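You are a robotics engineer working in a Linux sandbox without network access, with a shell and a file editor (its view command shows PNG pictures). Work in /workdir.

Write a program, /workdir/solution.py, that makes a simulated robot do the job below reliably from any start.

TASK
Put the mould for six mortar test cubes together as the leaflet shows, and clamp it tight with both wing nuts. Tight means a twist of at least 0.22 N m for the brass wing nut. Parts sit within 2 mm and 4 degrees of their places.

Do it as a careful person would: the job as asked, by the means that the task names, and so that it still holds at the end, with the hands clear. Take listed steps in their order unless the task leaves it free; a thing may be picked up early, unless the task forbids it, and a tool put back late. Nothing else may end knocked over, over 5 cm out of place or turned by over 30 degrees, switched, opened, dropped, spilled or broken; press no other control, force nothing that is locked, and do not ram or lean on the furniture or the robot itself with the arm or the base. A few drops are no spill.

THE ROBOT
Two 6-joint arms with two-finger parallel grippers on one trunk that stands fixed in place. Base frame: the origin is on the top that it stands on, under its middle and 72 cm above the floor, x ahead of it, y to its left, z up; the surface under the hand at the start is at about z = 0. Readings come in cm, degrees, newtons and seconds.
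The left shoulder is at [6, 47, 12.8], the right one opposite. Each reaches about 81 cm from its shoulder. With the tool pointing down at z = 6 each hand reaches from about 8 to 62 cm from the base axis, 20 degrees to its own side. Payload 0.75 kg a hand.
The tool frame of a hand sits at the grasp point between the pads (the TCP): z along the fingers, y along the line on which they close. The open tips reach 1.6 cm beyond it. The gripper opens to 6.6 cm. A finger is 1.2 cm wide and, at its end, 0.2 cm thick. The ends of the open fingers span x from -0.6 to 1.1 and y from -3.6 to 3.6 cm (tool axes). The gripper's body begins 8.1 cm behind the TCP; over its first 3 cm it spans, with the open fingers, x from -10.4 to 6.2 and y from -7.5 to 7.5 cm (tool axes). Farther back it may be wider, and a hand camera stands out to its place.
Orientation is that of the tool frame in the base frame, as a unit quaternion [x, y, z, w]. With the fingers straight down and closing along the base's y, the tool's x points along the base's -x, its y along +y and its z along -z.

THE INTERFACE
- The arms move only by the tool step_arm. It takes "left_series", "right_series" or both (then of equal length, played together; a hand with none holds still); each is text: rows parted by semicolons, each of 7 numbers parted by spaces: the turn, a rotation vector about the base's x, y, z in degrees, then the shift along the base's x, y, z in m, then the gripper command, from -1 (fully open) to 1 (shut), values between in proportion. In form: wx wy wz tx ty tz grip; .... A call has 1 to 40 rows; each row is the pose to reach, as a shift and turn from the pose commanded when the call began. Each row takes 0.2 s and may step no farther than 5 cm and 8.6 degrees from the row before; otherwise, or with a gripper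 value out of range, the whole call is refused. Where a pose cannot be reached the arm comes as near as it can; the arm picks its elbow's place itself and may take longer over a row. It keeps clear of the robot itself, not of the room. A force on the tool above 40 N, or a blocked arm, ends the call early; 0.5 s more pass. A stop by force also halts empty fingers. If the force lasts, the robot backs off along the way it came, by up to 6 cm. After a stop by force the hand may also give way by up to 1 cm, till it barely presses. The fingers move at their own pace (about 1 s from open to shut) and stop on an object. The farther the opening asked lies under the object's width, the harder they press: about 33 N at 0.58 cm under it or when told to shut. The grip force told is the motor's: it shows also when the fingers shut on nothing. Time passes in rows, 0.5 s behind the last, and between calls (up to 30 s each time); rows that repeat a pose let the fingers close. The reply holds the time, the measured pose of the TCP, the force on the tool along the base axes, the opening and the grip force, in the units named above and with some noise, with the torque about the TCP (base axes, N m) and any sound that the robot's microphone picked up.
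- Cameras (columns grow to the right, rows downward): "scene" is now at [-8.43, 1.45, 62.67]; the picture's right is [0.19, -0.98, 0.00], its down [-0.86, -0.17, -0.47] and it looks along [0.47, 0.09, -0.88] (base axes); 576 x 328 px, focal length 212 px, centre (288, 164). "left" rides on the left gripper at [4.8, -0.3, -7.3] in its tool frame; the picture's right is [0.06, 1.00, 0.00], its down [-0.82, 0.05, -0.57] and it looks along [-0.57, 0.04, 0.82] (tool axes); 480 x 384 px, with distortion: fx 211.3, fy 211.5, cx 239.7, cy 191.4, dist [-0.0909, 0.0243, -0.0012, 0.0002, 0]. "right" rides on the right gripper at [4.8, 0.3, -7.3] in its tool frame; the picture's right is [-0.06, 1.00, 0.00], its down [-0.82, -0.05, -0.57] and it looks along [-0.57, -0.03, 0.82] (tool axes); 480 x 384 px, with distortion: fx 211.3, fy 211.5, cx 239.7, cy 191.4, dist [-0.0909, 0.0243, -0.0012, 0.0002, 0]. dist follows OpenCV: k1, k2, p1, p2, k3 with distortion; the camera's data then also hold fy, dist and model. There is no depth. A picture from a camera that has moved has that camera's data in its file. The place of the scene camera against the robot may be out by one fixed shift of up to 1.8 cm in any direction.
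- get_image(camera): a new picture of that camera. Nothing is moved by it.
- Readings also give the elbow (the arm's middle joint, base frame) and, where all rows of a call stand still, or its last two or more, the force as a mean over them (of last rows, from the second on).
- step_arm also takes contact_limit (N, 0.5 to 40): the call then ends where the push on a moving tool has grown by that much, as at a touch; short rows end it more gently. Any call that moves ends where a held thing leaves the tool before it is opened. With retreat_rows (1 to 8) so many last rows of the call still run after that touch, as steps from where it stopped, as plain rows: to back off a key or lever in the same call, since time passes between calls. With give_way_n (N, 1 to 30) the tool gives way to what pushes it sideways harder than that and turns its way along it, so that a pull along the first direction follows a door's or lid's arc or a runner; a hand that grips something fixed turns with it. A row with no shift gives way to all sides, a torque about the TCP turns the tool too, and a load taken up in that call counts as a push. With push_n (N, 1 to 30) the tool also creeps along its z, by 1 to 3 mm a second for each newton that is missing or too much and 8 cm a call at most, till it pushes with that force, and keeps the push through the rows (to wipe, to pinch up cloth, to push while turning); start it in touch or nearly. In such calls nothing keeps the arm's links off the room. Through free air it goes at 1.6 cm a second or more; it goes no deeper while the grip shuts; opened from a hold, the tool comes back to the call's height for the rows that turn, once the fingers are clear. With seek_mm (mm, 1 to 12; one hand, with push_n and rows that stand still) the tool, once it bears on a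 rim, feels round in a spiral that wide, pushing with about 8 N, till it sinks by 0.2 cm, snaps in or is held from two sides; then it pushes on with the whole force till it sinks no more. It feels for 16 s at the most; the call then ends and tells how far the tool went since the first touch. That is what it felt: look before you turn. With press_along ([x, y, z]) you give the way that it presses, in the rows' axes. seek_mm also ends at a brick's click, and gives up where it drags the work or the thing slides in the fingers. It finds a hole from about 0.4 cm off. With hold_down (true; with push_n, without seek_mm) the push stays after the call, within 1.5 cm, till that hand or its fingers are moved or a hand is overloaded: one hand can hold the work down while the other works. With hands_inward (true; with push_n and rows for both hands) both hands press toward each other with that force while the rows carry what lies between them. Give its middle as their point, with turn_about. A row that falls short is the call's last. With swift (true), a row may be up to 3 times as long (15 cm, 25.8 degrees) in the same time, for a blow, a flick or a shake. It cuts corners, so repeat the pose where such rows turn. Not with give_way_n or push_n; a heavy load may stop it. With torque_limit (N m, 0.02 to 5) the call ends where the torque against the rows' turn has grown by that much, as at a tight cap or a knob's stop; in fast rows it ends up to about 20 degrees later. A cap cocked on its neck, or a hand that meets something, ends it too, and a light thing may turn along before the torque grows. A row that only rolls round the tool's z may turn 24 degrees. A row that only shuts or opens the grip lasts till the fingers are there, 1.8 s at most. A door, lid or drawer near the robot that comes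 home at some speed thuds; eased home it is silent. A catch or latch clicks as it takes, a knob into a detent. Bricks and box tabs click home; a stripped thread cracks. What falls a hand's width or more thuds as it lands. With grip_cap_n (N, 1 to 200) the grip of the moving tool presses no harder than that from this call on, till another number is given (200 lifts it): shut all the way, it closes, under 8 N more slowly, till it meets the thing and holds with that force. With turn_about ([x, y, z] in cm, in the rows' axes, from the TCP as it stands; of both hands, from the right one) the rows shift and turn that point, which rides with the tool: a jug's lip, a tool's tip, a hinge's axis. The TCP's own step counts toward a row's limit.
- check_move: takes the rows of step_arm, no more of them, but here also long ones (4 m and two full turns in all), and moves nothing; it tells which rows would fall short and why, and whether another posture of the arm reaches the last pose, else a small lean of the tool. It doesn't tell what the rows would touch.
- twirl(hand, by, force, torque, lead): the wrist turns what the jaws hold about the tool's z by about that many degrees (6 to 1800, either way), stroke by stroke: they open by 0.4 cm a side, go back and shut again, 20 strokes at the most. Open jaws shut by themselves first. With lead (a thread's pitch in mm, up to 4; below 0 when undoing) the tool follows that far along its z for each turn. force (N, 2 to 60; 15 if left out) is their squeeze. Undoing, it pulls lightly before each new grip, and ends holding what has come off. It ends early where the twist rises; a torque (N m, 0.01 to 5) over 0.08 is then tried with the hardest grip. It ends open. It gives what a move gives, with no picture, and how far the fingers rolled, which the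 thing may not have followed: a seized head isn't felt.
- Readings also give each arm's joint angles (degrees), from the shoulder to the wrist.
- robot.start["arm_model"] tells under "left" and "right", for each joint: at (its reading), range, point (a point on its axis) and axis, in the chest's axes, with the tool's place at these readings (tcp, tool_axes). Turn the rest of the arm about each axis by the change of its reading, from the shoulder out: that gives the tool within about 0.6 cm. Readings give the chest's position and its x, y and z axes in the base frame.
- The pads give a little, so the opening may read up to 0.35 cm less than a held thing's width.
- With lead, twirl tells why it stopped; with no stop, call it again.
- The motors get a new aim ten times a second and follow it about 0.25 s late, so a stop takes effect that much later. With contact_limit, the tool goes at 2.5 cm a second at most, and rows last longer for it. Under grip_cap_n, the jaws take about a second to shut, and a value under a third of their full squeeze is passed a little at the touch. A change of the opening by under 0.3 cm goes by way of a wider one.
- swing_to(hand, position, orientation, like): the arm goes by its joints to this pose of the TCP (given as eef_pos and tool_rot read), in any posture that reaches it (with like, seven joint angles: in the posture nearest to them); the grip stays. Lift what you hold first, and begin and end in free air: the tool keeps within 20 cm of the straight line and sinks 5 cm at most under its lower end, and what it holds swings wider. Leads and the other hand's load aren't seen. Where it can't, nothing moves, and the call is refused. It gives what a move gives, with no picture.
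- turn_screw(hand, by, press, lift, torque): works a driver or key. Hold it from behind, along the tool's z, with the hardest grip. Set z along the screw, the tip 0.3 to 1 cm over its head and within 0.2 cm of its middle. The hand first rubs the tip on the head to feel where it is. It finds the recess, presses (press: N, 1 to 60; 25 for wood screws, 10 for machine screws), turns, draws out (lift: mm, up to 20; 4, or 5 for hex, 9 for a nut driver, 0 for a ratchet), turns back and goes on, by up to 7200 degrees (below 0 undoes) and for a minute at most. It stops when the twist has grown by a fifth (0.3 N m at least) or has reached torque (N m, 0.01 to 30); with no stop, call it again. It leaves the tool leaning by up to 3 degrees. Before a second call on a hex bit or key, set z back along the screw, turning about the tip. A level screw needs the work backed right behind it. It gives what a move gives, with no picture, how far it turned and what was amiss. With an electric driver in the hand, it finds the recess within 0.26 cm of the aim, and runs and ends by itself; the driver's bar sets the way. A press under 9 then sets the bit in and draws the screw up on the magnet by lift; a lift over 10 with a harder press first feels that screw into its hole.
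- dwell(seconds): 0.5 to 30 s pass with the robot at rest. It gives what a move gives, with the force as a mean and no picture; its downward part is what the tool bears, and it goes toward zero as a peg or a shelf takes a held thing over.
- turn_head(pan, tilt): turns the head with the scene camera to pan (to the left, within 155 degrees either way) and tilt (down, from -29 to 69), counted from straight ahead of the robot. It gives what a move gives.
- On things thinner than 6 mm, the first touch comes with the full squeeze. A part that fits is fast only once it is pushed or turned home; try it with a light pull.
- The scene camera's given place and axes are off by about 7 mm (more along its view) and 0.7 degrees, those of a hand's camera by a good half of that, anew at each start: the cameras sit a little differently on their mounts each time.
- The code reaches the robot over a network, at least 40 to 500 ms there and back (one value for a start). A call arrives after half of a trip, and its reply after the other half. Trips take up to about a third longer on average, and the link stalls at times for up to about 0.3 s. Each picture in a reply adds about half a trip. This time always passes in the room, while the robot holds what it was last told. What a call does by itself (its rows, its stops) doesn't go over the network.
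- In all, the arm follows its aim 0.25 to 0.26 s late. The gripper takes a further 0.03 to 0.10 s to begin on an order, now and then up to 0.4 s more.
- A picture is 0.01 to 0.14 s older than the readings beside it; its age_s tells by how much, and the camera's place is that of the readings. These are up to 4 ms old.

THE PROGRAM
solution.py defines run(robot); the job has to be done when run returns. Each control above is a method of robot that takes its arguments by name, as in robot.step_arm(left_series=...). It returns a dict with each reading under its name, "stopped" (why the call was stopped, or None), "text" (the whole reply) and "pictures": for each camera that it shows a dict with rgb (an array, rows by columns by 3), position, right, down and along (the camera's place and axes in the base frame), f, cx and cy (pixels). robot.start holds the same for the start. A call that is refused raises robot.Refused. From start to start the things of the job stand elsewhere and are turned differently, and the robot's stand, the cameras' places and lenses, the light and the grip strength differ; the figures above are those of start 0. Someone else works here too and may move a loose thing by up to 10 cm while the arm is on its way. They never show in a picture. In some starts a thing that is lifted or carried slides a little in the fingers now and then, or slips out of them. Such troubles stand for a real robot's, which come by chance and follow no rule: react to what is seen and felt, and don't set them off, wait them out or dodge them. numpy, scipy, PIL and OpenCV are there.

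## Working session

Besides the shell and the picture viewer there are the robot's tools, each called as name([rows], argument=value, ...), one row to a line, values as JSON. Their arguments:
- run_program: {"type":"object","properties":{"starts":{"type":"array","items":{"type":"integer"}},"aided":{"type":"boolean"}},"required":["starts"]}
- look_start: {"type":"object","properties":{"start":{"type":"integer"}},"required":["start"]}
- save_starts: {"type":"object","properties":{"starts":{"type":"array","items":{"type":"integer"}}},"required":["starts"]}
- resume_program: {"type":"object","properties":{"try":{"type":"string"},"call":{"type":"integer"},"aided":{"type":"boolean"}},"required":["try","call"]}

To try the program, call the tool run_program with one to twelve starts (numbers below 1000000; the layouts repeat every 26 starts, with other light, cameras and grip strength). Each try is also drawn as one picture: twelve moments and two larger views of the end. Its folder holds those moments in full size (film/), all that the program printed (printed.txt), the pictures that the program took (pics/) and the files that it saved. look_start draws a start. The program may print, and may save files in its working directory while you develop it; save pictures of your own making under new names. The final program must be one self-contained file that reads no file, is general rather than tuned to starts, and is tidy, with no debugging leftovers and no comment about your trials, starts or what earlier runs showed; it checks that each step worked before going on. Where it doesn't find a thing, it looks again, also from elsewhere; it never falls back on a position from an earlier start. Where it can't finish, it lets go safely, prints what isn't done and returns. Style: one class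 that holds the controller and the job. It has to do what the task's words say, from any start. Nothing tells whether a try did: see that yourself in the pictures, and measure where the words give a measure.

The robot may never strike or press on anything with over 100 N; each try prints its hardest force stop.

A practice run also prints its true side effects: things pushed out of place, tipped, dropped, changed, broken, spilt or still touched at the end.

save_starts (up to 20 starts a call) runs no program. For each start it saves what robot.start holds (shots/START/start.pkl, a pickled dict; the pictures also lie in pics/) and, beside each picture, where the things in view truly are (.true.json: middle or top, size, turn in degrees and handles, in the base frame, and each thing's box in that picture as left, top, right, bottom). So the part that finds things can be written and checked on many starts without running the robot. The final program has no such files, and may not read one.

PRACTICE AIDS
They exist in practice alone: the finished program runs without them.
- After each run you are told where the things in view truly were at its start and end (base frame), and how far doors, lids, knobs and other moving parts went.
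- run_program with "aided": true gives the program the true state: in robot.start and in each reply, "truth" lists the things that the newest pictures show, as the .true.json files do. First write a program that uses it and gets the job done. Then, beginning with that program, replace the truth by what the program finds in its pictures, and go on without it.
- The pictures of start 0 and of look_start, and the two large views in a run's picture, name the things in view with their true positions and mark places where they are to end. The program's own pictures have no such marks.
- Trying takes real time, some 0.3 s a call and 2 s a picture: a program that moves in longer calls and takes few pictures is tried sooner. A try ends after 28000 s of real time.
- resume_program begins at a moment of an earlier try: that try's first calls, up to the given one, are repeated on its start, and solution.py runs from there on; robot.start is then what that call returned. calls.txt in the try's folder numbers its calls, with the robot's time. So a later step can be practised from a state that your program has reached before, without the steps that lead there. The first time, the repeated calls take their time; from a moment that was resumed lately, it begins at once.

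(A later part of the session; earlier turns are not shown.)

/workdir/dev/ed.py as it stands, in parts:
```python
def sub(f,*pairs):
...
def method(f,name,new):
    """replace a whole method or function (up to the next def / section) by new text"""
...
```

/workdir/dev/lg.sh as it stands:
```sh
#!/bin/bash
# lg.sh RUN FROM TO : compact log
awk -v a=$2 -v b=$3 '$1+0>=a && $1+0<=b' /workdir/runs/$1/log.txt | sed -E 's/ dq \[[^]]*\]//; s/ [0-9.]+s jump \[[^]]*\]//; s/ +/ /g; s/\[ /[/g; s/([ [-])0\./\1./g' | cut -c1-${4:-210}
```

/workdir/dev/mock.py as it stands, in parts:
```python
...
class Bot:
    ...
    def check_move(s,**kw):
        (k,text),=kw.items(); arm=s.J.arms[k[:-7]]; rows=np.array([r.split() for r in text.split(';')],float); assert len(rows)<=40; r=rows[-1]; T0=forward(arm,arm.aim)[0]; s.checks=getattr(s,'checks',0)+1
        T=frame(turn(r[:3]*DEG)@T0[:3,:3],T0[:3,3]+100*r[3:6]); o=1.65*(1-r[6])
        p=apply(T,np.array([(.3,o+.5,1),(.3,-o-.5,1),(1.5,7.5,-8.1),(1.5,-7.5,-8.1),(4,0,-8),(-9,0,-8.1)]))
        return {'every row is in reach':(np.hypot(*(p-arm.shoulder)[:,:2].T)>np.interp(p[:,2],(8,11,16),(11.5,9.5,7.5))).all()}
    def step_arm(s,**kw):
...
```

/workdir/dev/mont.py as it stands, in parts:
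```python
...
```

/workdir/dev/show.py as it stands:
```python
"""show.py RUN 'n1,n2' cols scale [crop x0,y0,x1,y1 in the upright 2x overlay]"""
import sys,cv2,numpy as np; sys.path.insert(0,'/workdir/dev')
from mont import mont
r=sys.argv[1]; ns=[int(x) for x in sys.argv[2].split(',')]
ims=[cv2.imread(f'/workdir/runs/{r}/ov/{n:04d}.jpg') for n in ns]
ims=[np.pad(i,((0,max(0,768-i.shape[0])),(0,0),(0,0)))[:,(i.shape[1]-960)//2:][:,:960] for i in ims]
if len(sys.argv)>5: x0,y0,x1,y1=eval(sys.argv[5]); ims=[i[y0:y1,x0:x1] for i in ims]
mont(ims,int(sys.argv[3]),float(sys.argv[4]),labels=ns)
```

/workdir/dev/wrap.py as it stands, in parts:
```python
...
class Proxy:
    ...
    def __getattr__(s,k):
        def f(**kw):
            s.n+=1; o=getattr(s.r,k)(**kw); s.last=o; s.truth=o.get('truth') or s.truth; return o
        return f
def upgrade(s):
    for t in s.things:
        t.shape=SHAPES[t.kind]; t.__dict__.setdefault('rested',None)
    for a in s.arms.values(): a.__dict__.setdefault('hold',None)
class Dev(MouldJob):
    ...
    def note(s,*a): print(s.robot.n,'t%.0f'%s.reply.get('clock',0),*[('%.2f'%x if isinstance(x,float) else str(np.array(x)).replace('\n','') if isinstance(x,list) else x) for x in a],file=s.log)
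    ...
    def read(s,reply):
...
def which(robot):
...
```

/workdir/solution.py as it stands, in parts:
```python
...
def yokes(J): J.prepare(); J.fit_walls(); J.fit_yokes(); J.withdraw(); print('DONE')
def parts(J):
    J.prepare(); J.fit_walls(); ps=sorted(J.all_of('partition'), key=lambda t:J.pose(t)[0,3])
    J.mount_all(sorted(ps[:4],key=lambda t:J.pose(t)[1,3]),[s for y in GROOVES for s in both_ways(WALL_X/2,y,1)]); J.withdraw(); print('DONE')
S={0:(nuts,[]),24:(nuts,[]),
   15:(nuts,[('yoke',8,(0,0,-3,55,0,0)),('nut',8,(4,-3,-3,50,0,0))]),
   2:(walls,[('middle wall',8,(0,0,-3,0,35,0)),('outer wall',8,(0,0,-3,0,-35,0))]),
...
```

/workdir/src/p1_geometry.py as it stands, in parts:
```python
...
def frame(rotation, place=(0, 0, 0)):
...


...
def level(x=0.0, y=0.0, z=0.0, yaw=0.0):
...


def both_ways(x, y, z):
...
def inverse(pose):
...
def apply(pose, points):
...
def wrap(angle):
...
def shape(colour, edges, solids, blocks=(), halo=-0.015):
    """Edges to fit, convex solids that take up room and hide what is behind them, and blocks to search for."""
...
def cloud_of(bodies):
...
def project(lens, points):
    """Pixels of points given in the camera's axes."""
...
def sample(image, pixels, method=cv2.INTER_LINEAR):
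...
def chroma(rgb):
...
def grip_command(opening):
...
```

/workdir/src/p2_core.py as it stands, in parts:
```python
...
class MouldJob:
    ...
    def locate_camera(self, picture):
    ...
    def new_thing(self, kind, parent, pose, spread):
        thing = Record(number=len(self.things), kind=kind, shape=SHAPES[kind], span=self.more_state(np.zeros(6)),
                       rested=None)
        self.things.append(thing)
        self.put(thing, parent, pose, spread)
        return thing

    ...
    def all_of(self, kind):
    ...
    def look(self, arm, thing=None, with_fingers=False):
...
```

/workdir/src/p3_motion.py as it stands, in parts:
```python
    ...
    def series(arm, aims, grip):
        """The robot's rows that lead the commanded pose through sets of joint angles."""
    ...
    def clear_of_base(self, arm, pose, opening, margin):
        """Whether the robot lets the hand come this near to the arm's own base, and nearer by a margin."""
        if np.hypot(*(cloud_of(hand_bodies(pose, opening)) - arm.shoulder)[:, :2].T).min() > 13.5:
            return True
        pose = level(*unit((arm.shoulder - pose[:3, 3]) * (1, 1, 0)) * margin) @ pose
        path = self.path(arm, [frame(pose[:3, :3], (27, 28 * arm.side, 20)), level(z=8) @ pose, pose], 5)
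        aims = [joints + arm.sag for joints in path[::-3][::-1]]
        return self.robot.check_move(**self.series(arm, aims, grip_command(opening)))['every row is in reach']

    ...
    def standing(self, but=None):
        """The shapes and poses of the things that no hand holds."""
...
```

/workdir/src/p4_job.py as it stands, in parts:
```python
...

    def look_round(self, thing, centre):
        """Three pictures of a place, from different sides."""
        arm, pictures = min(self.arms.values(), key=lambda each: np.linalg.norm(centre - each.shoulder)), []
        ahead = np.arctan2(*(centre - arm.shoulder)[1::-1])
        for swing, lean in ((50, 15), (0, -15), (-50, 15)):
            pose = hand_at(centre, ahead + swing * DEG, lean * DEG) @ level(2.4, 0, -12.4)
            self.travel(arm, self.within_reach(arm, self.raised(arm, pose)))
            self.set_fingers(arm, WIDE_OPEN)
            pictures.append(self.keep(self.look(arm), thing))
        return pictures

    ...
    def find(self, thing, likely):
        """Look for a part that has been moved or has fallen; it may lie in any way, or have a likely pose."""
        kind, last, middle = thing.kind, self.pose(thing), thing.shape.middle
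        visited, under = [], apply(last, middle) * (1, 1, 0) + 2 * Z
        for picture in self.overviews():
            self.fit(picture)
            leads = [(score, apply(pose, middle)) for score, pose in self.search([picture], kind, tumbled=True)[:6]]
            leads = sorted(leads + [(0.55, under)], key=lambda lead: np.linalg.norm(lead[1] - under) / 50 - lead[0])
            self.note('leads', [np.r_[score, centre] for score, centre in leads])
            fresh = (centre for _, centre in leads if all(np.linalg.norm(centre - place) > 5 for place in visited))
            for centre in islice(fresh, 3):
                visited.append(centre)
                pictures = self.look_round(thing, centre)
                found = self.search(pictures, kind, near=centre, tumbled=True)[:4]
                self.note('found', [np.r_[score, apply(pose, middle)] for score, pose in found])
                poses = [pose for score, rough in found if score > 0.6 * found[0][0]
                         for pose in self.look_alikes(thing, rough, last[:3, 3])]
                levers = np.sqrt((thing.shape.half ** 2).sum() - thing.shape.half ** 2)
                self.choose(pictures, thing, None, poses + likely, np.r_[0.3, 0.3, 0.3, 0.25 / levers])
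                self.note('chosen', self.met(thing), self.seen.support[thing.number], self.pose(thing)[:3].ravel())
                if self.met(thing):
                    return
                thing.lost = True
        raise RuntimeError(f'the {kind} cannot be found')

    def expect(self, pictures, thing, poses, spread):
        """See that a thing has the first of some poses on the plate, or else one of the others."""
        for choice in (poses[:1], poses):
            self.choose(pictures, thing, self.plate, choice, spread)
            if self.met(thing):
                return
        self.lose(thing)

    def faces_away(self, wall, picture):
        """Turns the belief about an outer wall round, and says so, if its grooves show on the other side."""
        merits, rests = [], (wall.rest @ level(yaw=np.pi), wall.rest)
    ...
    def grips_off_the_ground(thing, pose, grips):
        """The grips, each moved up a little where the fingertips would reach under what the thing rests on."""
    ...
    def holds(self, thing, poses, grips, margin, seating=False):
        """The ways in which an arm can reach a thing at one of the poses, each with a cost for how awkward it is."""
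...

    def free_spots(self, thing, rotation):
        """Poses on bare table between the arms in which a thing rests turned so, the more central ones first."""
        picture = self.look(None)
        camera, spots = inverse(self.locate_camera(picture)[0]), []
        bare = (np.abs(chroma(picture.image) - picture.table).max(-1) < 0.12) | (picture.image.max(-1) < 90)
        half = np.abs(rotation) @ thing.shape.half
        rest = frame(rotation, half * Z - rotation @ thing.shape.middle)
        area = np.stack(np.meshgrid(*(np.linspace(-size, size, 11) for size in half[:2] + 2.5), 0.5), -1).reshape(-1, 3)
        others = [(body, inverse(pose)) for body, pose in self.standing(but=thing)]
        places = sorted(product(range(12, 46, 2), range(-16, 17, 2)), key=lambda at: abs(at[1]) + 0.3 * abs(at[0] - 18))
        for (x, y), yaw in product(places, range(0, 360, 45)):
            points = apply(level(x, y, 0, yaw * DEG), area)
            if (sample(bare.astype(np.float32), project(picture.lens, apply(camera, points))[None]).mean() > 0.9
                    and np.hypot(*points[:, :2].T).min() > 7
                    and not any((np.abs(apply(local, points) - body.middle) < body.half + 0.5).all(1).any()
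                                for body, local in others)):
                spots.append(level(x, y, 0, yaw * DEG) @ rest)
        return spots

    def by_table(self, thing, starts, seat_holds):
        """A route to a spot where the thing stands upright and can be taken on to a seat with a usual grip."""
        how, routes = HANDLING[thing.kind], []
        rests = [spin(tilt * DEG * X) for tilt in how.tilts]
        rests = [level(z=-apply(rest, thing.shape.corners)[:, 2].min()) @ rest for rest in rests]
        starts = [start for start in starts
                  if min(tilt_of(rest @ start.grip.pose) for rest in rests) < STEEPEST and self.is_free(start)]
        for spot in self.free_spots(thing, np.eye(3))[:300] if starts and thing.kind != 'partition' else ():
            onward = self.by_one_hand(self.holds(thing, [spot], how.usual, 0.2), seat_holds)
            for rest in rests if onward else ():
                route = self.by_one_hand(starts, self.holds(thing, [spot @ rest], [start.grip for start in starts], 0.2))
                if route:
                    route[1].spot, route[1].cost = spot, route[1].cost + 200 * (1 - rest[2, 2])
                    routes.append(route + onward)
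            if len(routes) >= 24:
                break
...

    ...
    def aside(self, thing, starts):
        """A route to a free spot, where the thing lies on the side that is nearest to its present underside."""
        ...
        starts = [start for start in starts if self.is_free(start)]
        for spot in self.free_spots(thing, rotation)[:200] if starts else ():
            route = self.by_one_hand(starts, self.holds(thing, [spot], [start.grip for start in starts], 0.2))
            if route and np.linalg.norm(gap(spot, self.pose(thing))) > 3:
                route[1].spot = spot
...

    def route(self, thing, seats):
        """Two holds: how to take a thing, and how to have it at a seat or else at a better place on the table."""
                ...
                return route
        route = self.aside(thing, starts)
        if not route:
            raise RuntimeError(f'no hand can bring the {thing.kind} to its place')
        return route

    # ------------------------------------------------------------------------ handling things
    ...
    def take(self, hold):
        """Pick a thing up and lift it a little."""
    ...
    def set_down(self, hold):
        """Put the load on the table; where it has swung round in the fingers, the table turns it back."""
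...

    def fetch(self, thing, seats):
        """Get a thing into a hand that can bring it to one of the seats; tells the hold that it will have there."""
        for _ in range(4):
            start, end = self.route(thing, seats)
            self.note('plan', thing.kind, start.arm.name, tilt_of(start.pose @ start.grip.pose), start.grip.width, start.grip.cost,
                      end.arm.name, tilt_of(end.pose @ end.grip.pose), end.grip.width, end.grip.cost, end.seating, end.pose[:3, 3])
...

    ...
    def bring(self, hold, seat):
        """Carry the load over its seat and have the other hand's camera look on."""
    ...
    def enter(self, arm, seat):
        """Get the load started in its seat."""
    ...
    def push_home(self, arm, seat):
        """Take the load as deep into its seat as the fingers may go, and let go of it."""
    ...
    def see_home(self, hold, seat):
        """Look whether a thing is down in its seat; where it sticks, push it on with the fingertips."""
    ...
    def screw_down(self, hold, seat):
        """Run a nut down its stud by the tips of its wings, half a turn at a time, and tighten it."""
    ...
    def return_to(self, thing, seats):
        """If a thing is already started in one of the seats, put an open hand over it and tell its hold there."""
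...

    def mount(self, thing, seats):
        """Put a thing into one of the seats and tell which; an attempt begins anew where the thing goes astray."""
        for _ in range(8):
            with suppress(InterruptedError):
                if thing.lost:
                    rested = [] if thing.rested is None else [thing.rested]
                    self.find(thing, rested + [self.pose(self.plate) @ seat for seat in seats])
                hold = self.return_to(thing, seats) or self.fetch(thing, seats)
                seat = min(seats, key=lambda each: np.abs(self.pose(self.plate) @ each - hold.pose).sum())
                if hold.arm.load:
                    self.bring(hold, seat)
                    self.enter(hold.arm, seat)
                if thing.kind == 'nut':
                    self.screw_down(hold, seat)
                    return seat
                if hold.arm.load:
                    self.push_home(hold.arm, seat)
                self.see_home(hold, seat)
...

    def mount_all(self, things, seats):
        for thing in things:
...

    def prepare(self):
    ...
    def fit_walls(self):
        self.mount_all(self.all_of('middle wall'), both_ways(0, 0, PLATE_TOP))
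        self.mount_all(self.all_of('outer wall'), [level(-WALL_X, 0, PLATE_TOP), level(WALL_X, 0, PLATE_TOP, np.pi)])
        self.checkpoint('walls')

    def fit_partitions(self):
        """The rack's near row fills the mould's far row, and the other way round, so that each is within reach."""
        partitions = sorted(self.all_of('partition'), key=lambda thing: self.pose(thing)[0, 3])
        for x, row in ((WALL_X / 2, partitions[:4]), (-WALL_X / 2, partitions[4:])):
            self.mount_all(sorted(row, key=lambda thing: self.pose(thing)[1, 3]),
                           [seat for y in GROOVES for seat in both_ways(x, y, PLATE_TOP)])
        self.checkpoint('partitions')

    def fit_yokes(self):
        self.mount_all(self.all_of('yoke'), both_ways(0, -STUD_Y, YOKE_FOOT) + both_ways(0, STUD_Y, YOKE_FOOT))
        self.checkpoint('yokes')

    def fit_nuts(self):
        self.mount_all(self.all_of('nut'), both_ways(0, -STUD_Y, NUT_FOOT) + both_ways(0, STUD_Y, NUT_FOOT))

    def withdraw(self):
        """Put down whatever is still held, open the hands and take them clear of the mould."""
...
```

View /workdir/pics/b.png

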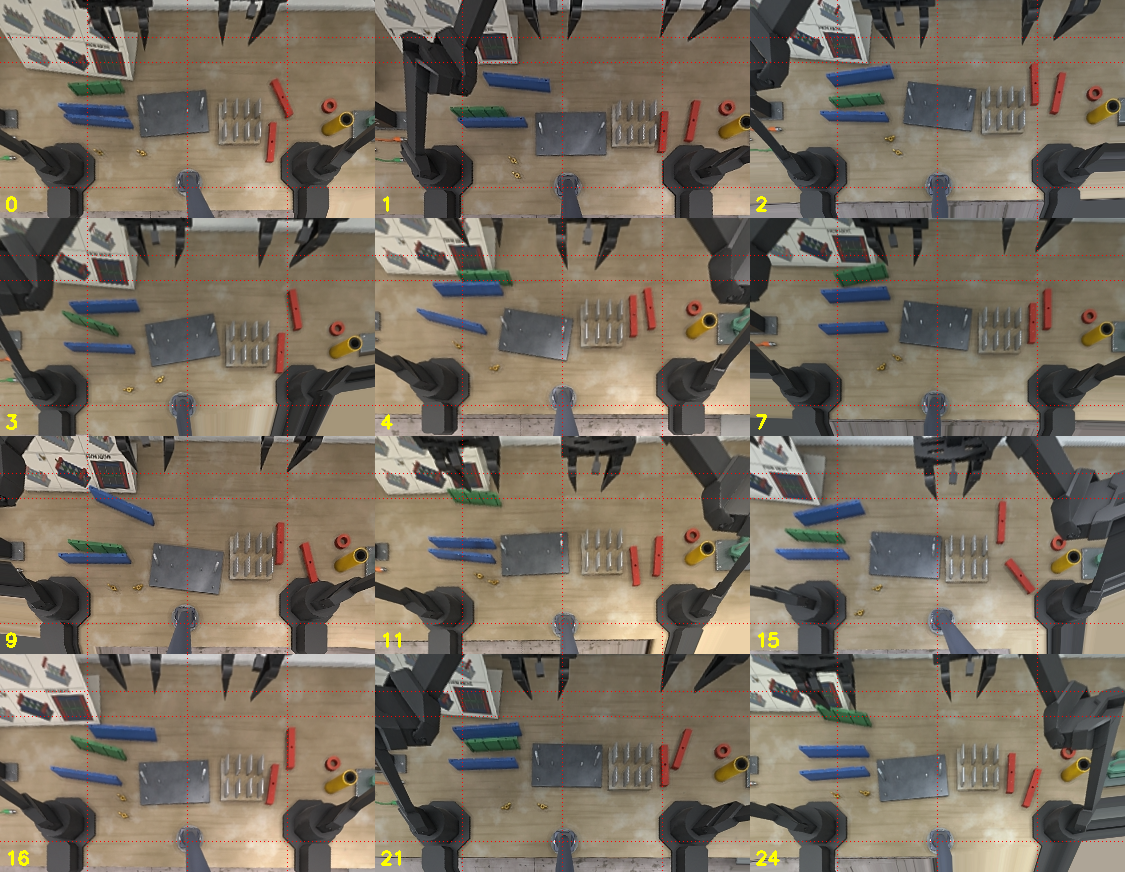

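```bash
cd /workdir; cat > /tmp/e.py <<'E'
from ed import *
sub('p3',"grip_command(opening)))['every row is in reach']","grip_command(opening))).get('every row is in reach', False) is not False")
sub('p3',"        return self.robot.check_move(**self.series(arm, aims, grip_command(opening))).get('every row is in reach', False) is not False",
"        return 'fall short' not in self.robot.check_move(**self.series(arm, aims, grip_command(opening)))['text']")
sub('p2',"""                       rested=None)""","""                       rested=None, rank=0, waits=kind in HANDLING)""")
method('p4','free_spots','''
    def free_spots(self, thing, rotation):
        """Poses on bare table in which a thing rests turned so, the more central ones first."""
        picture = self.look(None)
        camera = inverse(self.locate_camera(picture)[0])
        bare = (np.abs(chroma(picture.image) - picture.table).max(-1) < 0.12) | (picture.image.max(-1) < 90)
        bare, half = bare.astype(np.float32), np.abs(rotation) @ thing.shape.half
        rest = frame(rotation, half * Z - rotation @ thing.shape.middle)
        area = np.stack(np.meshgrid(*(np.linspace(-size, size, 11) for size in half[:2] + 2.5), 0.5), -1).reshape(-1, 3)
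        others = [(body, inverse(pose)) for body, pose in self.standing(but=thing)]
        places = sorted(product(range(12, 46, 2), range(-44, 45, 2)), key=lambda at: abs(at[1]) + 0.3 * abs(at[0] - 18))
        for (x, y), yaw in product(places, range(0, 360, 45)):
            points = apply(level(x, y, 0, yaw * DEG), area)
            if (sample(bare, project(picture.lens, apply(camera, points))[None]).mean() > 0.9
                    and np.hypot(*points[:, :2].T).min() > 7
                    and all(np.hypot(*(points - arm.shoulder)[:, :2].T).min() > 14 for arm in self.arms.values())
                    and not any((np.abs(apply(local, points) - body.middle) < body.half + 0.5).all(1).any()
                                for body, local in others)):
                yield level(x, y, 0, yaw * DEG) @ rest
''')
sub('p4',"for spot in self.free_spots(thing, np.eye(3))[:300] if","for spot in islice(self.free_spots(thing, np.eye(3)), 300) if",
"for spot in self.free_spots(thing, rotation)[:200] if","for spot in islice(self.free_spots(thing, rotation), 1000) if",
"if route and np.linalg.norm(gap(spot, self.pose(thing))) > 3:","if route and np.linalg.norm((spot - self.pose(thing))[:2, 3]) > 10:",
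"""        route = self.aside(thing, starts)
        if not route:
            raise RuntimeError(f'no hand can bring the {thing.kind} to its place')
        return route
""","""        return self.aside(thing, starts)
""",
"""            start, end = self.route(thing, seats)
""","""            start, end = self.route(thing, seats) or self.make_room(thing)
""",
'''    def fetch(self, thing, seats):
''','''    def make_room(self, thing):
        """Clear away the part that lies nearest to a thing, and break off the attempt; a like part is used first."""
        cloud = cKDTree(cloud_of([(thing.shape, self.pose(thing))]))
        near = [(cloud.query(cloud_of([(other.shape, self.pose(other))]))[0].min(), other)
                for other in self.things if other.waits and other is not thing]
        distance, other = min(near, key=lambda each: each[0], default=(np.inf, None))
        self.note('make room', distance, other and other.kind)
        if distance < 5 and other.kind == thing.kind:
            other.rank = thing.rank - 1
            raise InterruptedError(f'another {thing.kind} is in the way')
        if distance < 5:
            how, pose = HANDLING[other.kind], self.pose(other)
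            grips = self.grips_off_the_ground(other, pose, how.usual + how.other)
            if route := self.aside(other, self.holds(other, [pose], grips, 0.1)):
                self.take(route[0])
                self.set_down(route[1])
                raise InterruptedError(f'the {other.kind} was in the way')
        raise RuntimeError(f'no hand can bring the {thing.kind} to its place')

    def fetch(self, thing, seats):
''',
"""                if self.met(thing):
                    return
                thing.lost = True
        raise RuntimeError(f'the {kind} cannot be found')
""","""                if self.met(thing):
                    return self.nearest_arm(centre)
                thing.lost = True
        raise RuntimeError(f'the {kind} cannot be found')

    def find_lost(self, seats):
        \"\"\"Find the parts that went astray, and those near them that they may have knocked out of place.\"\"\"
        for thing in [thing for thing in self.things if thing.lost]:
            rested = [] if thing.rested is None else [thing.rested]
            self.look(self.find(thing, rested + [self.pose(self.plate) @ seat for seat in seats]))
            for other in [other for other in self.things if other.waits and other is not thing
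                          and self.seen.shown[other.number] > 40 and not self.met(other)]:
                other.lost = True
                self.find(other, [self.pose(other)])
""",
'''    def look_round(self, thing, centre):''','''    def nearest_arm(self, point):
        return min(self.arms.values(), key=lambda arm: np.linalg.norm(point - arm.shoulder))

    def look_round(self, thing, centre):''',
"arm, pictures = min(self.arms.values(), key=lambda each: np.linalg.norm(centre - each.shoulder)), []","arm, pictures = self.nearest_arm(centre), []",
'''it may lie in any way, or have a likely pose."""''','''it may lie in any way. Tells the arm that saw it."""''',
"""        self.mount_all(self.all_of('middle wall'), both""","""        self.fill('middle wall', both""",
"""        self.mount_all(self.all_of('outer wall'), [""","""        self.fill('outer wall', [""",
"""        self.mount_all(self.all_of('yoke'), ""","""        self.fill('yoke', """,
"""        self.mount_all(self.all_of('nut'), ""","""        self.fill('nut', """,
"""        partitions = sorted(self.all_of('partition'), key=lambda thing: self.pose(thing)[0, 3])
        for x, row in ((WALL_X / 2, partitions[:4]), (-WALL_X / 2, partitions[4:])):
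            self.mount_all(sorted(row, key=lambda thing: self.pose(thing)[1, 3]),
                           [seat for y in GROOVES for seat in both_ways(x, y, PLATE_TOP)])
""","""        for thing in self.all_of('partition'):
            thing.rank = self.pose(thing)[:2, 3] @ (4, 1)
        for x in (WALL_X / 2, -WALL_X / 2):
            self.fill('partition', [seat for y in GROOVES for seat in both_ways(x, y, PLATE_TOP)])
""")
method('p4','mount','''
    def mount(self, thing, seats):
        """Put a thing into one of the seats, and tell which."""
        hold = self.return_to(thing, seats) or self.fetch(thing, seats)
        seat = min(seats, key=lambda each: np.abs(self.pose(self.plate) @ each - hold.pose).sum())
        if hold.arm.load:
            self.bring(hold, seat)
            self.enter(hold.arm, seat)
        if thing.kind == 'nut':
            self.screw_down(hold, seat)
        else:
            if hold.arm.load:
                self.push_home(hold.arm, seat)
            self.see_home(hold, seat)
        thing.waits = False
        return seat
''')
method('p4','mount_all','''
    def fill(self, kind, seats):
        """Put a part of a kind into each seat; an attempt begins anew where a part goes astray."""
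        for _ in range(len(seats) + 10):
            with suppress(InterruptedError):
                self.find_lost(seats)
                thing = min((thing for thing in self.all_of(kind) if thing.waits), key=lambda thing: thing.rank)
                used = self.mount(thing, seats)
                seats = [seat for seat in seats if np.abs(seat - used)[:3, 3].max() > 1]
            if not seats:
                return
        raise RuntimeError(f'the {kind} goes astray again and again')
''')
s=open('/workdir/dev/mock.py').read()
s=s.replace("return {'every row is in reach':(np.hypot(*(p-arm.shoulder)[:,:2].T)>np.interp(p[:,2],(8,11,16),(11.5,9.5,7.5))).all()}","return {'text':'' if (np.hypot(*(p-arm.shoulder)[:,:2].T)>np.interp(p[:,2],(8,11,16),(11.5,9.5,7.5))).all() else 'fall short'}")
open('/workdir/dev/mock.py','w').write(s)
s=open('/workdir/dev/wrap.py').read()
s=s.replace("t.__dict__.setdefault('rested',None)","t.__dict__.setdefault('rested',None); t.__dict__.setdefault('rank',0); t.__dict__.setdefault('waits',t.kind in HANDLING and getattr(t.parent,'kind','')!='plate')")
s=s.replace("""o=getattr(s.r,k)(**kw); s.last=o;""","""o=getattr(s.r,k)(**kw); s.last=o
            if k=='check_move': print(s.n,'CHECK',o['text'][:200].replace('\\n',' '),file=open('checks.txt','a'))
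            pass;""")
open('/workdir/dev/wrap.py','w').write(s)
E
PYTHONPATH=dev python3 /tmp/e.py; grep -n "seats" src/p4_job.py | grep -n "find" ; cat > /tmp/m2.py <<'E'
J.prepare(); w=J.all_of('middle wall')[0]
J.put(w,None,frame(Rotation.from_matrix([[0.02,-0.06,-1],[0,1,-.06],[1,0,.02]]).as_matrix(),(48.4,26.56,.6)),ON_TABLE/5)
J.fit_walls()
E
python3 dev/mock.py '[7]' "$(cat /tmp/m2.py)"
```

```text
1:105:    def find_lost(self, seats):
2:109:            self.look(self.find(thing, rested + [self.pose(self.plate) @ seat for seat in seats]))
19:630:                self.find_lost(seats)
7 | c98 | k0 | t352 | cpu30 | l1*/r+15* l0 r5
```

```bash
cd /workdir; python3 - <<'E'
s=open('solution.py').read()
a=s.index('def parts'); b=s.index('S={')
s=s[:a]+'''def parts(J):
    J.prepare(); J.fit_walls()
    for t in J.all_of('partition'): t.rank=J.pose(t)[:2,3]@(4,1)
    J.fill('partition',[s for y in GROOVES[:3] for s in both_ways(WALL_X/2,y,1)]); J.withdraw(); print('DONE')
'''+s[b:]
open('solution.py','w').write(s)
E
```

```text
(no output)
```

run_program(starts=[0,24,15,2,7,10], aided=true)

```text
start 0: the program ran to its end; ended at 1113 s after 589 calls; force stops 0; side effects: none; picture: runs/026_start0/film.png
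truly, at the start (base frame, cm): mould base middle [27.7, 5.7, 4.1], turned -86.0 degrees; outer mould wall middle [23.7, 33.4, 2.5], turned -95.0 degrees; outer mould wall middle [28.0, 35.4, 2.5], turned -93.0 degrees; middle mould wall middle [36.3, 34.4, 2.5], turned -87.0 degrees; mould partition middle [19.2, -13.7, 2.9], turned -90.0 degrees; mould partition middle [19.2, -17.9, 2.9], turned -90.0 degrees; mould partition middle [19.2, -22.1, 2.9], turned -90.0 degrees; mould partition middle [19.2, -26.3, 2.9], turned -90.0 degrees; mould partition middle [27.8, -13.7, 2.9], turned -90.0 degrees; mould partition middle [27.8, -17.9, 2.9], turned -90.0 degrees; mould partition middle [27.8, -22.1, 2.9], turned -90.0 degrees; mould partition middle [27.8, -26.3, 2.9], turned -90.0 degrees; mould yoke middle [16.0, -32.6, 0.9], turned -95.0 degrees; mould yoke middle [33.3, -36.9, 0.9], turned -66.0 degrees; brass wing nut middle [12.1, 17.9, 1.2], turned -114.0 degrees; brass wing nut middle [12.4, 34.5, 1.2], turned -118.0 degrees
truly, at the end (base frame, cm): mould base middle [27.7, 5.7, 4.1], turned -86.0 degrees; outer mould wall middle [21.6, 5.2, 3.5], turned -86.0 degrees; outer mould wall middle [33.9, 6.2, 3.5], turned 94.0 degrees; middle mould wall middle [27.7, 5.7, 3.5], turned -86.0 degrees; mould partition middle [19.2, -13.7, 2.9], turned -90.0 degrees; mould partition middle [19.2, -17.9, 2.9], turned -90.0 degrees; mould partition middle [19.2, -22.1, 2.9], turned -90.0 degrees; mould partition middle [19.2, -26.3, 2.9], turned -90.0 degrees; mould partition middle [27.8, -13.7, 2.9], turned -90.0 degrees; mould partition middle [27.8, -17.9, 2.9], turned -90.0 degrees; mould partition middle [27.8, -22.1, 2.9], turned -90.0 degrees; mould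 partition middle [27.8, -26.3, 2.9], turned -90.0 degrees; mould yoke middle [28.5, -5.1, 6.1], turned 94.0 degrees; mould yoke middle [26.9, 16.5, 6.1], turned 94.0 degrees; brass wing nut middle [26.9, 16.5, 8.1], turned 141.0 degrees; brass wing nut middle [28.5, -5.1, 8.1], turned -37.0 degrees
0
DONE
end call 589 t1113 cpu207

start 24: the program ran to its end; ended at 1093 s after 548 calls; force stops 0; side effects: none; picture: runs/026_start24/film.png
truly, at the start (base frame, cm): mould base middle [25.5, 10.6, 4.1], turned -85.0 degrees; outer mould wall middle [26.3, 39.6, 2.5], turned -86.0 degrees; outer mould wall middle [34.7, 39.8, 2.5], turned -90.0 degrees; middle mould wall middle [48.5, 36.3, 2.5], turned -99.0 degrees; mould partition middle [24.2, -8.7, 2.9], turned -90.0 degrees; mould partition middle [24.2, -12.9, 2.9], turned -90.0 degrees; mould partition middle [24.2, -17.1, 2.9], turned -90.0 degrees; mould partition middle [24.2, -21.3, 2.9], turned -90.0 degrees; mould partition middle [32.8, -8.7, 2.9], turned -90.0 degrees; mould partition middle [32.8, -12.9, 2.9], turned -90.0 degrees; mould partition middle [32.8, -17.1, 2.9], turned -90.0 degrees; mould partition middle [32.8, -21.3, 2.9], turned -90.0 degrees; mould yoke middle [26.9, -28.0, 0.9], turned -94.0 degrees; mould yoke middle [21.1, -36.1, 0.9], turned -109.0 degrees; brass wing nut middle [19.4, 29.0, 1.2], turned -99.0 degrees; brass wing nut middle [18.6, 40.4, 1.2], turned -120.0 degrees
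truly, at the end (base frame, cm): mould base middle [25.5, 10.6, 4.1], turned -86.0 degrees; outer mould wall middle [19.3, 10.0, 3.5], turned -86.0 degrees; outer mould wall middle [31.7, 11.0, 3.5], turned 94.0 degrees; middle mould wall middle [25.5, 10.5, 3.5], turned -86.0 degrees; mould partition middle [24.2, -8.7, 2.9], turned -90.0 degrees; mould partition middle [24.2, -12.9, 2.9], turned -90.0 degrees; mould partition middle [24.2, -17.1, 2.9], turned -90.0 degrees; mould partition middle [24.2, -21.3, 2.9], turned -90.0 degrees; mould partition middle [32.8, -8.7, 2.9], turned -90.0 degrees; mould partition middle [32.8, -12.9, 2.9], turned -90.0 degrees; mould partition middle [32.8, -17.1, 2.9], turned -90.0 degrees; mould partition middle [32.8, -21.3, 2.9], turned -90.0 degrees; mould yoke middle [24.7, 21.3, 6.1], turned 94.0 degrees; mould yoke middle [26.3, -0.3, 6.1], turned 94.0 degrees; brass wing nut middle [24.6, 21.3, 8.1], turned 130.0 degrees; brass wing nut middle [26.3, -0.2, 8.1], turned -36.0 degrees
24
DONE
end call 548 t1093 cpu179

start 15: the program ran to its end; ended at 714 s after 333 calls; force stops 0; side effects: none; picture: runs/026_start15/film.png
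truly, at the start (base frame, cm): mould base middle [26.0, 13.5, 4.1], turned -94.0 degrees; outer mould wall middle [25.3, 47.3, 2.5], turned -90.0 degrees; outer mould wall middle [40.6, 40.9, 2.5], turned -79.0 degrees; middle mould wall middle [32.0, 46.3, 2.5], turned -94.0 degrees; mould partition middle [19.2, -3.7, 2.9], turned -90.0 degrees; mould partition middle [19.2, -7.9, 2.9], turned -90.0 degrees; mould partition middle [19.2, -12.1, 2.9], turned -90.0 degrees; mould partition middle [19.2, -16.3, 2.9], turned -90.0 degrees; mould partition middle [27.8, -3.7, 2.9], turned -90.0 degrees; mould partition middle [27.8, -7.9, 2.9], turned -90.0 degrees; mould partition middle [27.8, -12.1, 2.9], turned -90.0 degrees; mould partition middle [27.8, -16.3, 2.9], turned -90.0 degrees; mould yoke middle [38.3, -23.6, 0.9], turned -93.0 degrees; mould yoke middle [17.5, -30.6, 0.9], turned -52.0 degrees; brass wing nut middle [13.2, 24.2, 1.2], turned -69.0 degrees; brass wing nut middle [3.7, 31.1, 1.2], turned -65.0 degrees
truly, at the end (base frame, cm): mould base middle [26.0, 13.5, 4.1], turned -94.0 degrees; outer mould wall middle [32.2, 13.1, 3.5], turned 86.0 degrees; outer mould wall middle [19.8, 13.9, 3.5], turned -94.0 degrees; middle mould wall middle [26.0, 13.5, 3.5], turned -94.0 degrees; mould partition middle [19.2, -3.7, 2.9], turned -90.0 degrees; mould partition middle [19.2, -7.9, 2.9], turned -90.0 degrees; mould partition middle [19.2, -12.1, 2.9], turned -90.0 degrees; mould partition middle [19.2, -16.3, 2.9], turned -90.0 degrees; mould partition middle [27.8, -3.7, 2.9], turned -90.0 degrees; mould partition middle [27.8, -7.9, 2.9], turned -90.0 degrees; mould partition middle [27.8, -12.1, 2.9], turned -90.0 degrees; mould partition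 middle [27.8, -16.3, 2.9], turned -90.0 degrees; mould yoke middle [26.7, 24.3, 6.1], turned 86.0 degrees; mould yoke middle [25.3, 2.7, 6.1], turned -94.0 degrees; brass wing nut middle [15.1, 20.6, 0.8], turned -63.0 degrees; brass wing nut middle [3.7, 31.1, 1.2], turned -65.0 degrees
15
154 lost yoke play
237 lost yoke send
309 lost nut play
make_room < fetch < mount < fill < fit_nuts < nuts < go RuntimeError('no hand can bring the nut to its place')
end call 333 t714 cpu216

start 2: the program ran to its end; ended at 582 s after 247 calls; force stops 0; side effects: none; picture: runs/026_start2/film.png
truly, at the start (base frame, cm): mould base middle [31.6, -0.7, 4.1], turned -97.0 degrees; outer mould wall middle [27.0, 31.5, 2.5], turned -92.0 degrees; outer mould wall middle [42.4, 29.1, 2.5], turned -83.0 degrees; middle mould wall middle [33.1, 30.8, 2.5], turned -86.0 degrees; mould partition middle [24.2, -18.7, 2.9], turned -90.0 degrees; mould partition middle [24.2, -22.9, 2.9], turned -90.0 degrees; mould partition middle [24.2, -27.1, 2.9], turned -90.0 degrees; mould partition middle [24.2, -31.3, 2.9], turned -90.0 degrees; mould partition middle [32.8, -18.7, 2.9], turned -90.0 degrees; mould partition middle [32.8, -22.9, 2.9], turned -90.0 degrees; mould partition middle [32.8, -27.1, 2.9], turned -90.0 degrees; mould partition middle [32.8, -31.3, 2.9], turned -90.0 degrees; mould yoke middle [39.1, -37.5, 0.9], turned -89.0 degrees; mould yoke middle [35.5, -46.6, 0.9], turned -102.0 degrees; brass wing nut middle [13.6, 15.9, 1.2], turned -112.0 degrees; brass wing nut middle [19.0, 18.8, 1.2], turned -76.0 degrees
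truly, at the end (base frame, cm): mould base middle [31.6, -0.7, 4.1], turned -97.0 degrees; outer mould wall middle [25.5, 0.1, 3.5], turned -97.0 degrees; outer mould wall middle [37.7, -1.5, 3.5], turned 83.0 degrees; middle mould wall middle [31.6, -0.7, 3.5], turned 83.0 degrees; mould partition middle [24.2, -18.7, 2.9], turned -90.0 degrees; mould partition middle [24.2, -22.9, 2.9], turned -90.0 degrees; mould partition middle [24.2, -27.1, 2.9], turned -90.0 degrees; mould partition middle [24.2, -31.3, 2.9], turned -90.0 degrees; mould partition middle [32.8, -18.7, 2.9], turned -90.0 degrees; mould partition middle [32.8, -22.9, 2.9], turned -90.0 degrees; mould partition middle [32.8, -27.1, 2.9], turned -90.0 degrees; mould partition middle [32.8, -31.3, 2.9], turned -90.0 degrees; mould yoke middle [39.1, -37.5, 0.9], turned -89.0 degrees; mould yoke middle [35.5, -46.6, 0.9], turned -102.0 degrees; brass wing nut middle [13.6, 15.9, 1.2], turned -112.0 degrees; brass wing nut middle [19.0, 18.8, 1.2], turned -76.0 degrees
2
42 lost middle wall play
80 lost outer wall play
DONE
end call 247 t582 cpu161

start 7: the program ran to its end; ended at 1060 s after 405 calls; force stops 0; side effects: none; picture: runs/026_start7/film.png
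truly, at the start (base frame, cm): mould base middle [31.4, -0.3, 4.1], turned -96.0 degrees; outer mould wall middle [28.9, 30.4, 2.5], turned -87.0 degrees; outer mould wall middle [41.6, 29.7, 2.5], turned -86.0 degrees; middle mould wall middle [49.3, 27.7, 2.5], turned -78.0 degrees; mould partition middle [24.2, -18.7, 2.9], turned -90.0 degrees; mould partition middle [24.2, -22.9, 2.9], turned -90.0 degrees; mould partition middle [24.2, -27.1, 2.9], turned -90.0 degrees; mould partition middle [24.2, -31.3, 2.9], turned -90.0 degrees; mould partition middle [32.8, -18.7, 2.9], turned -90.0 degrees; mould partition middle [32.8, -22.9, 2.9], turned -90.0 degrees; mould partition middle [32.8, -27.1, 2.9], turned -90.0 degrees; mould partition middle [32.8, -31.3, 2.9], turned -90.0 degrees; mould yoke middle [32.3, -38.1, 0.9], turned -91.0 degrees; mould yoke middle [37.9, -44.0, 0.9], turned -90.0 degrees; brass wing nut middle [18.4, 14.6, 1.2], turned -113.0 degrees; brass wing nut middle [14.7, 20.6, 1.2], turned -52.0 degrees
truly, at the end (base frame, cm): mould base middle [31.4, -0.3, 4.1], turned -96.0 degrees; outer mould wall middle [25.3, 0.4, 3.5], turned -96.0 degrees; outer mould wall middle [37.6, -1.1, 3.5], turned 84.0 degrees; middle mould wall middle [31.4, -0.4, 3.5], turned -97.0 degrees; mould partition middle [24.2, -18.7, 2.9], turned -90.0 degrees; mould partition middle [34.8, 2.1, 3.5], turned -96.0 degrees; mould partition middle [34.2, -3.5, 3.5], turned -97.0 degrees; mould partition middle [33.5, -9.1, 3.5], turned -96.0 degrees; mould partition middle [32.8, -18.7, 2.9], turned -90.0 degrees; mould partition middle [32.8, -22.9, 2.9], turned -90.0 degrees; mould partition middle [32.8, -27.1, 2.9], turned -90.0 degrees; mould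 partition middle [32.8, -31.3, 2.9], turned -90.0 degrees; mould yoke middle [32.3, -38.2, 0.9], turned -91.0 degrees; mould yoke middle [37.9, -44.0, 0.9], turned -90.0 degrees; brass wing nut middle [18.4, 14.6, 1.2], turned -113.0 degrees; brass wing nut middle [14.7, 20.6, 1.2], turned -52.0 degrees
7
153 lost partition play
266 lost partition take
DONE
end call 405 t1060 cpu274

start 10: the program ran to its end; ended at 702 s after 302 calls; force stops 0; side effects: none; picture: runs/026_start10/film.png
truly, at the start (base frame, cm): mould base middle [30.9, -0.8, 4.1], turned -100.0 degrees; outer mould wall middle [27.4, 33.9, 2.5], turned -82.0 degrees; outer mould wall middle [33.8, 27.5, 2.5], turned -86.0 degrees; middle mould wall middle [46.0, 28.0, 2.5], turned -80.0 degrees; mould partition middle [24.2, -18.7, 2.9], turned -90.0 degrees; mould partition middle [24.2, -22.9, 2.9], turned -90.0 degrees; mould partition middle [24.2, -27.1, 2.9], turned -90.0 degrees; mould partition middle [24.2, -31.3, 2.9], turned -90.0 degrees; mould partition middle [32.8, -18.7, 2.9], turned -90.0 degrees; mould partition middle [32.8, -22.9, 2.9], turned -90.0 degrees; mould partition middle [32.8, -27.1, 2.9], turned -90.0 degrees; mould partition middle [32.8, -31.3, 2.9], turned -90.0 degrees; mould yoke middle [28.5, -37.4, 0.9], turned -100.0 degrees; mould yoke middle [29.6, -48.1, 0.9], turned -99.0 degrees; brass wing nut middle [16.0, 22.0, 1.2], turned -116.0 degrees; brass wing nut middle [16.1, 15.5, 1.2], turned -85.0 degrees
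truly, at the end (base frame, cm): mould base middle [30.9, -0.8, 4.1], turned -100.0 degrees; outer mould wall middle [37.0, -2.0, 3.5], turned 80.0 degrees; outer mould wall middle [24.8, 0.3, 3.5], turned -100.0 degrees; middle mould wall middle [30.9, -0.8, 3.5], turned -100.0 degrees; mould partition middle [24.2, -18.4, 2.9], turned -90.0 degrees; mould partition middle [34.5, 1.3, 3.5], turned -100.0 degrees; mould partition middle [33.4, -4.2, 3.5], turned -100.0 degrees; mould partition middle [32.4, -9.7, 3.5], turned -100.0 degrees; mould partition middle [32.8, -18.7, 2.9], turned -90.0 degrees; mould partition middle [32.8, -22.9, 2.9], turned -90.0 degrees; mould partition middle [32.8, -27.1, 2.9], turned -90.0 degrees; mould partition middle [32.8, -31.3, 2.9], turned -90.0 degrees; mould yoke middle [28.5, -37.4, 0.9], turned -100.0 degrees; mould yoke middle [29.6, -48.1, 0.9], turned -99.0 degrees; brass wing nut middle [16.0, 22.0, 1.2], turned -116.0 degrees; brass wing nut middle [16.1, 15.5, 1.2], turned -85.0 degrees
10
146 lost partition play
172 lost partition take
250 lost partition take
DONE
end call 302 t702 cpu221
```

```bash
cd /workdir; cp -r src dev/src_v4; for r in 2 7 10 15; do echo == $r; grep "LOST\|chosen\|plan\|EXC\|make room\|INDUCED\|BLOCKED\|grip \|met the\|would meet" runs/026_start$r/log.txt | sed -E 's/ +/ /g; s/\[ /[/g; s/([ [-])0\./\1./g' | cut -c1-150 | awk '$1>38' | grep -v "plan outer wall left .0. 1.20\|grip outer wall 1.1\|plan middle wall left .0. 1.20"; done
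```

```text
== 2
42 t119 LOST middle wall 10 [33.05 30.75 5.85] ['mount' 'bring' 'travel' 'move' 'play'] None
58 t150 chosen True .84 [.01 .06 -1.00 39.17 -.00 -1.00 -.06 31.22 -1.00 .00 -.01 .69]
59 t150 make room 1.74 outer wall
76 t211 INDUCED DROP ['outer wall', np.float64(5.80463882613032), (0, 0, -3, 0, -35, 0)] [42.27 29.49 11.78]
80 t218 LOST outer wall 12 [42.45 29.04 5.26] ['make_room' 'set_down' 'travel' 'move' 'play'] None
92 t247 chosen True .88 [.99 -.12 -.00 42.57 .12 .99 -.00 29.09 .00 .00 1.00 -.01]
93 t247 make room 1.86 outer wall
117 t328 plan middle wall left .11 5.00 24.00 right 14.96 1.20 24.00 True [31.57 -.79 1.01]
126 t353 grip middle wall 5.00 [-.03 -.07 .04 .11 -.12 .09]
147 t398 grip middle wall 1.17 [-.04 -.03 -.02 -.04 .10 .04]
209 t512 plan outer wall right 5.00 1.20 .00 right 4.98 1.20 .00 True [37.73 -1.63 1.01]
== 7
93 t224 plan outer wall left 10.01 1.20 .00 left 10.00 1.20 .00 True [37.14 -1.27 1.00]
133 t316 plan partition right .08 5.50 .00 right .05 5.50 .00 True [33.01 -9.22 1.01]
144 t338 grip partition 5.36 [.05 -.01 .02 -.01 .04 .16]
149 t353 INDUCED DROP ['partition', np.float64(5.799757782010952), (0, 2, -1, 20, 0, 0)] [23.24 -30.97 13.91]
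153 t360 LOST partition 2 [23.35 -29.40 8.50] ['mount' 'bring' 'travel' 'move' 'play'] None
166 t396 chosen True .77 [1.00 .00 .05 26.57 -.05 .37 .93 -36.68 -.02 -.93 .37 .74]
169 t396 plan partition right 22.22 5.50 10 left 9.97 .60 10 True [34.52 1.96 1.01]
178 t452 grip partition 5.41 [.04 .05 -.01 -.13 .02 .19]
197 t498 grip partition .53 [-.05 -.09 -.03 -.03 .02 .05]
219 t567 BLOCKED
227 t586 BLOCKED
235 t604 BLOCKED
243 t620 BLOCKED
251 t638 BLOCKED
262 t670 plan partition right .00 5.50 .00 right .05 5.50 .00 True [33.07 -9.15 1.02]
266 t686 LOST partition 2 [17.91 -.26 .00] ['parts' 'fill' 'mount' 'fetch' 'take'] None
277 t724 chosen True .84 [-.08 .08 .99 17.94 -1.00 .03 -.09 1.65 -.03 -1.00 .08 .39]
278 t724 plan partition left 1.89 5.50 10 right .05 .60 10 True [33.04 -9.17 1.02]
292 t778 grip partition 5.43 [.05 -.00 .14 -.08 .27 -.19]
313 t831 grip partition .53 [-.09 .27 .17 -.29 -.19 .06]
340 t898 plan partition right .02 5.50 .00 right .04 5.50 .00 True [33.75 -3.59 1.02]
349 t926 grip partition 5.42 [-.01 -.08 .03 .01 -.17 -.15]
373 t978 plan partition right 11.61 5.50 .00 right 11.98 5.50 .00 True [34.47 1.93 1.02]
381 t1004 grip partition 5.37 [-.07 -.06 -.04 .04 -.04 -.04]
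== 10
87 t190 plan outer wall left 14.98 1.20 .00 left 15.05 1.20 .00 True [37.00 -2.15 .99]
129 t272 plan partition right .21 5.50 .00 right .07 5.50 .00 True [32.44 -9.88 1.01]
137 t287 grip partition 5.41 [.05 -.05 -.04 .05 .09 -.01]
142 t300 INDUCED DROP ['partition', np.float64(5.786253513306384), (0, 13, -4, 40, 0, 0)] [23.91 -31.35 13.68]
146 t308 LOST partition 2 [24.01 -18.64 4.75] ['mount' 'bring' 'travel' 'move' 'play'] None
159 t342 chosen True .74 [1.00 -.01 -.05 23.74 -.03 .76 -.65 -20.51 .05 .65 .75 2.79]
161 t342 plan partition right 41.26 .60 10 right .04 .60 10 True [32.48 -9.84 1.00]
171 t397 grip partition .00 [-.00 .04 -.01 -.05 -.12 .12]
172 t399 LOST partition 2 [23.77 -20.62 2.66] ['parts' 'fill' 'mount' 'fetch' 'take'] None
183 t425 chosen True .64 [1.00 -.01 -.06 24.05 -.04 .68 -.73 -20.26 .05 .73 .68 2.11]
185 t425 plan partition right 47.53 5.50 .00 right .06 5.50 .00 True [32.44 -9.82 1.00]
195 t467 grip partition 5.40 [.04 .09 .01 -.11 -.08 .15]
218 t508 plan partition right .12 5.50 .00 right .08 5.50 .00 True [33.45 -4.32 1.00]
226 t525 grip partition 5.41 [-.06 .05 -.03 -.01 -.11 -.32]
248 t566 plan partition right 7.35 5.50 .00 right 9.03 5.50 .00 True [34.51 1.16 1.00]
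250 t571 LOST partition 4 [24.10 -23.21 .38] ['parts' 'fill' 'mount' 'fetch' 'take'] None
263 t612 chosen True .80 [.99 .09 -.11 24.55 -.09 1.00 -.02 -23.35 .10 .03 .99 .26]
264 t612 plan partition right 13.92 5.50 .00 right 9.03 5.50 .00 True [34.51 1.15 1.01]
278 t648 grip partition 5.44 [-.20 -.15 -.08 .28 -.46 -.40]
== 15
134 t271 plan yoke right .03 2.40 .00 right .05 2.40 .00 True [25.04 2.75 5.21]
144 t287 grip yoke 2.38 [.01 -.08 .10 .13 -.36 -.11]
150 t304 INDUCED DROP ['yoke', np.float64(5.818612034277095), (0, 0, -3, 55, 0, 0)] [17.42 -30.65 11.19]
154 t311 LOST yoke 13 [17.41 -30.90 5.88] ['mount' 'bring' 'travel' 'move' 'play'] None
166 t340 chosen True .85 [-.75 .66 -.00 12.98 -.66 -.75 -.01 -24.66 -.01 -.01 1.00 -.02]
167 t340 plan yoke right .65 2.40 .00 right .05 2.40 .00 True [25.19 2.73 5.21]
175 t368 grip yoke 2.36 [.01 .02 .08 -.24 -.26 -.09]
199 t409 plan yoke right .01 2.40 .00 right .00 2.40 .00 False [40.00 -4.00 .00]
208 t430 grip yoke 2.37 [-.04 -.04 .08 .12 .12 -.18]
221 t457 plan yoke left 20.00 2.40 .00 left 20.03 2.40 .00 True [26.68 24.22 5.20]
232 t479 grip yoke 2.38 [.05 .01 .05 -.09 -.00 .03]
237 t486 LOST yoke 14 [38.26 -1.31 10.90] ['travel' 'move' 'play' 'play' 'send'] None
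250 t518 chosen True .85 [-.10 .99 -.00 39.90 -.99 -.10 .01 -2.42 .01 .00 1.00 .03]
251 t518 plan yoke left 15.47 2.40 .00 left 15.02 2.40 .00 True [26.67 24.24 5.20]
267 t561 grip yoke 2.36 [-.05 .06 -.05 -.05 -.17 .07]
290 t601 plan nut left .01 4.00 .00 left .04 4.00 .00 True [25.17 2.71 7.01]
300 t617 grip nut 3.88 [.05 -.05 -.08 .02 .03 .09]
305 t627 INDUCED DROP ['nut', np.float64(5.813801197607578), (4, -3, -3, 50, 0, 0)] [13.30 24.28 11.26]
309 t634 LOST nut 15 [16.97 21.15 5.77] ['mount' 'bring' 'travel' 'move' 'play'] None
321 t662 chosen True .85 [.44 -.02 -.90 16.06 -.86 .29 -.43 21.11 .27 .96 .11 .57]
333 t714 chosen True .86 [.42 .91 -.01 3.61 -.91 .42 -.00 31.13 .00 .01 1.00 -.11]
333 t714 make room 11.45 nut
333 t714 EXC Traceback (most recent call last):
```

```bash
cd /workdir; dev/lg.sh 026_start15 321 324 200; python3 dev/show.py 026_start15 317,319,321,322 2 .6 '(200,200,760,648)'; ls runs/026_start15/ov | tail -22 | tr '\n' ' '
```

```text
321 t662 see l pl0:86/62 mi10:81/106 ou11:88/45 ou12:88/112 yo14:84/169 nu16:64/62 
321 t662 found [[.92 15.18 20.64 .94] [.91 14.66 20.72 1.17] [.91 15.01 20.59 1.56] [.91 14.83 20.69 1.30]]
321 t662 choose nut [43 38 23 14 -8 6 -17 -16 -29 -2 -4 40 39 42 43 26 -9 -7 -18 -2 6 8 18 29 42 36 20 1 -1 -5 0 -23 -20 2 16 44 22 41 23 0 7 -7 -5 -6 -5 -3 7 14 -62 -22 -21 -61 -60]
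321 t662 chose 23.2s nu15:85/109
321 t662 chosen True .85 [.44 -.02 -.90 16.06 -.86 .29 -.43 21.11 .27 .96 .11 .57]
322 t662 see l pl0:87/63 mi10:82/102 ou11:88/42 ou12:90/107 yo14:84/168 nu15:86/27 nu16:66/61 
324 t697 mv l 34 at [24.94 21.69 33.97] err [-.06 -.30 -.03 .02 .16 .21] F [9.30 -12.60 11.90] 
0303.jpg 0303.pkl 0314.jpg 0314.pkl 0317.jpg 0317.pkl 0319.jpg 0319.pkl 0321.jpg 0321.pkl 0321c.pkl 0322.jpg 0322.pkl 0327.jpg 0327.pkl 0329.jpg 0329.pkl 0331.jpg 0331.pkl 0333.jpg 0333.pkl 0333c.pkl 
```

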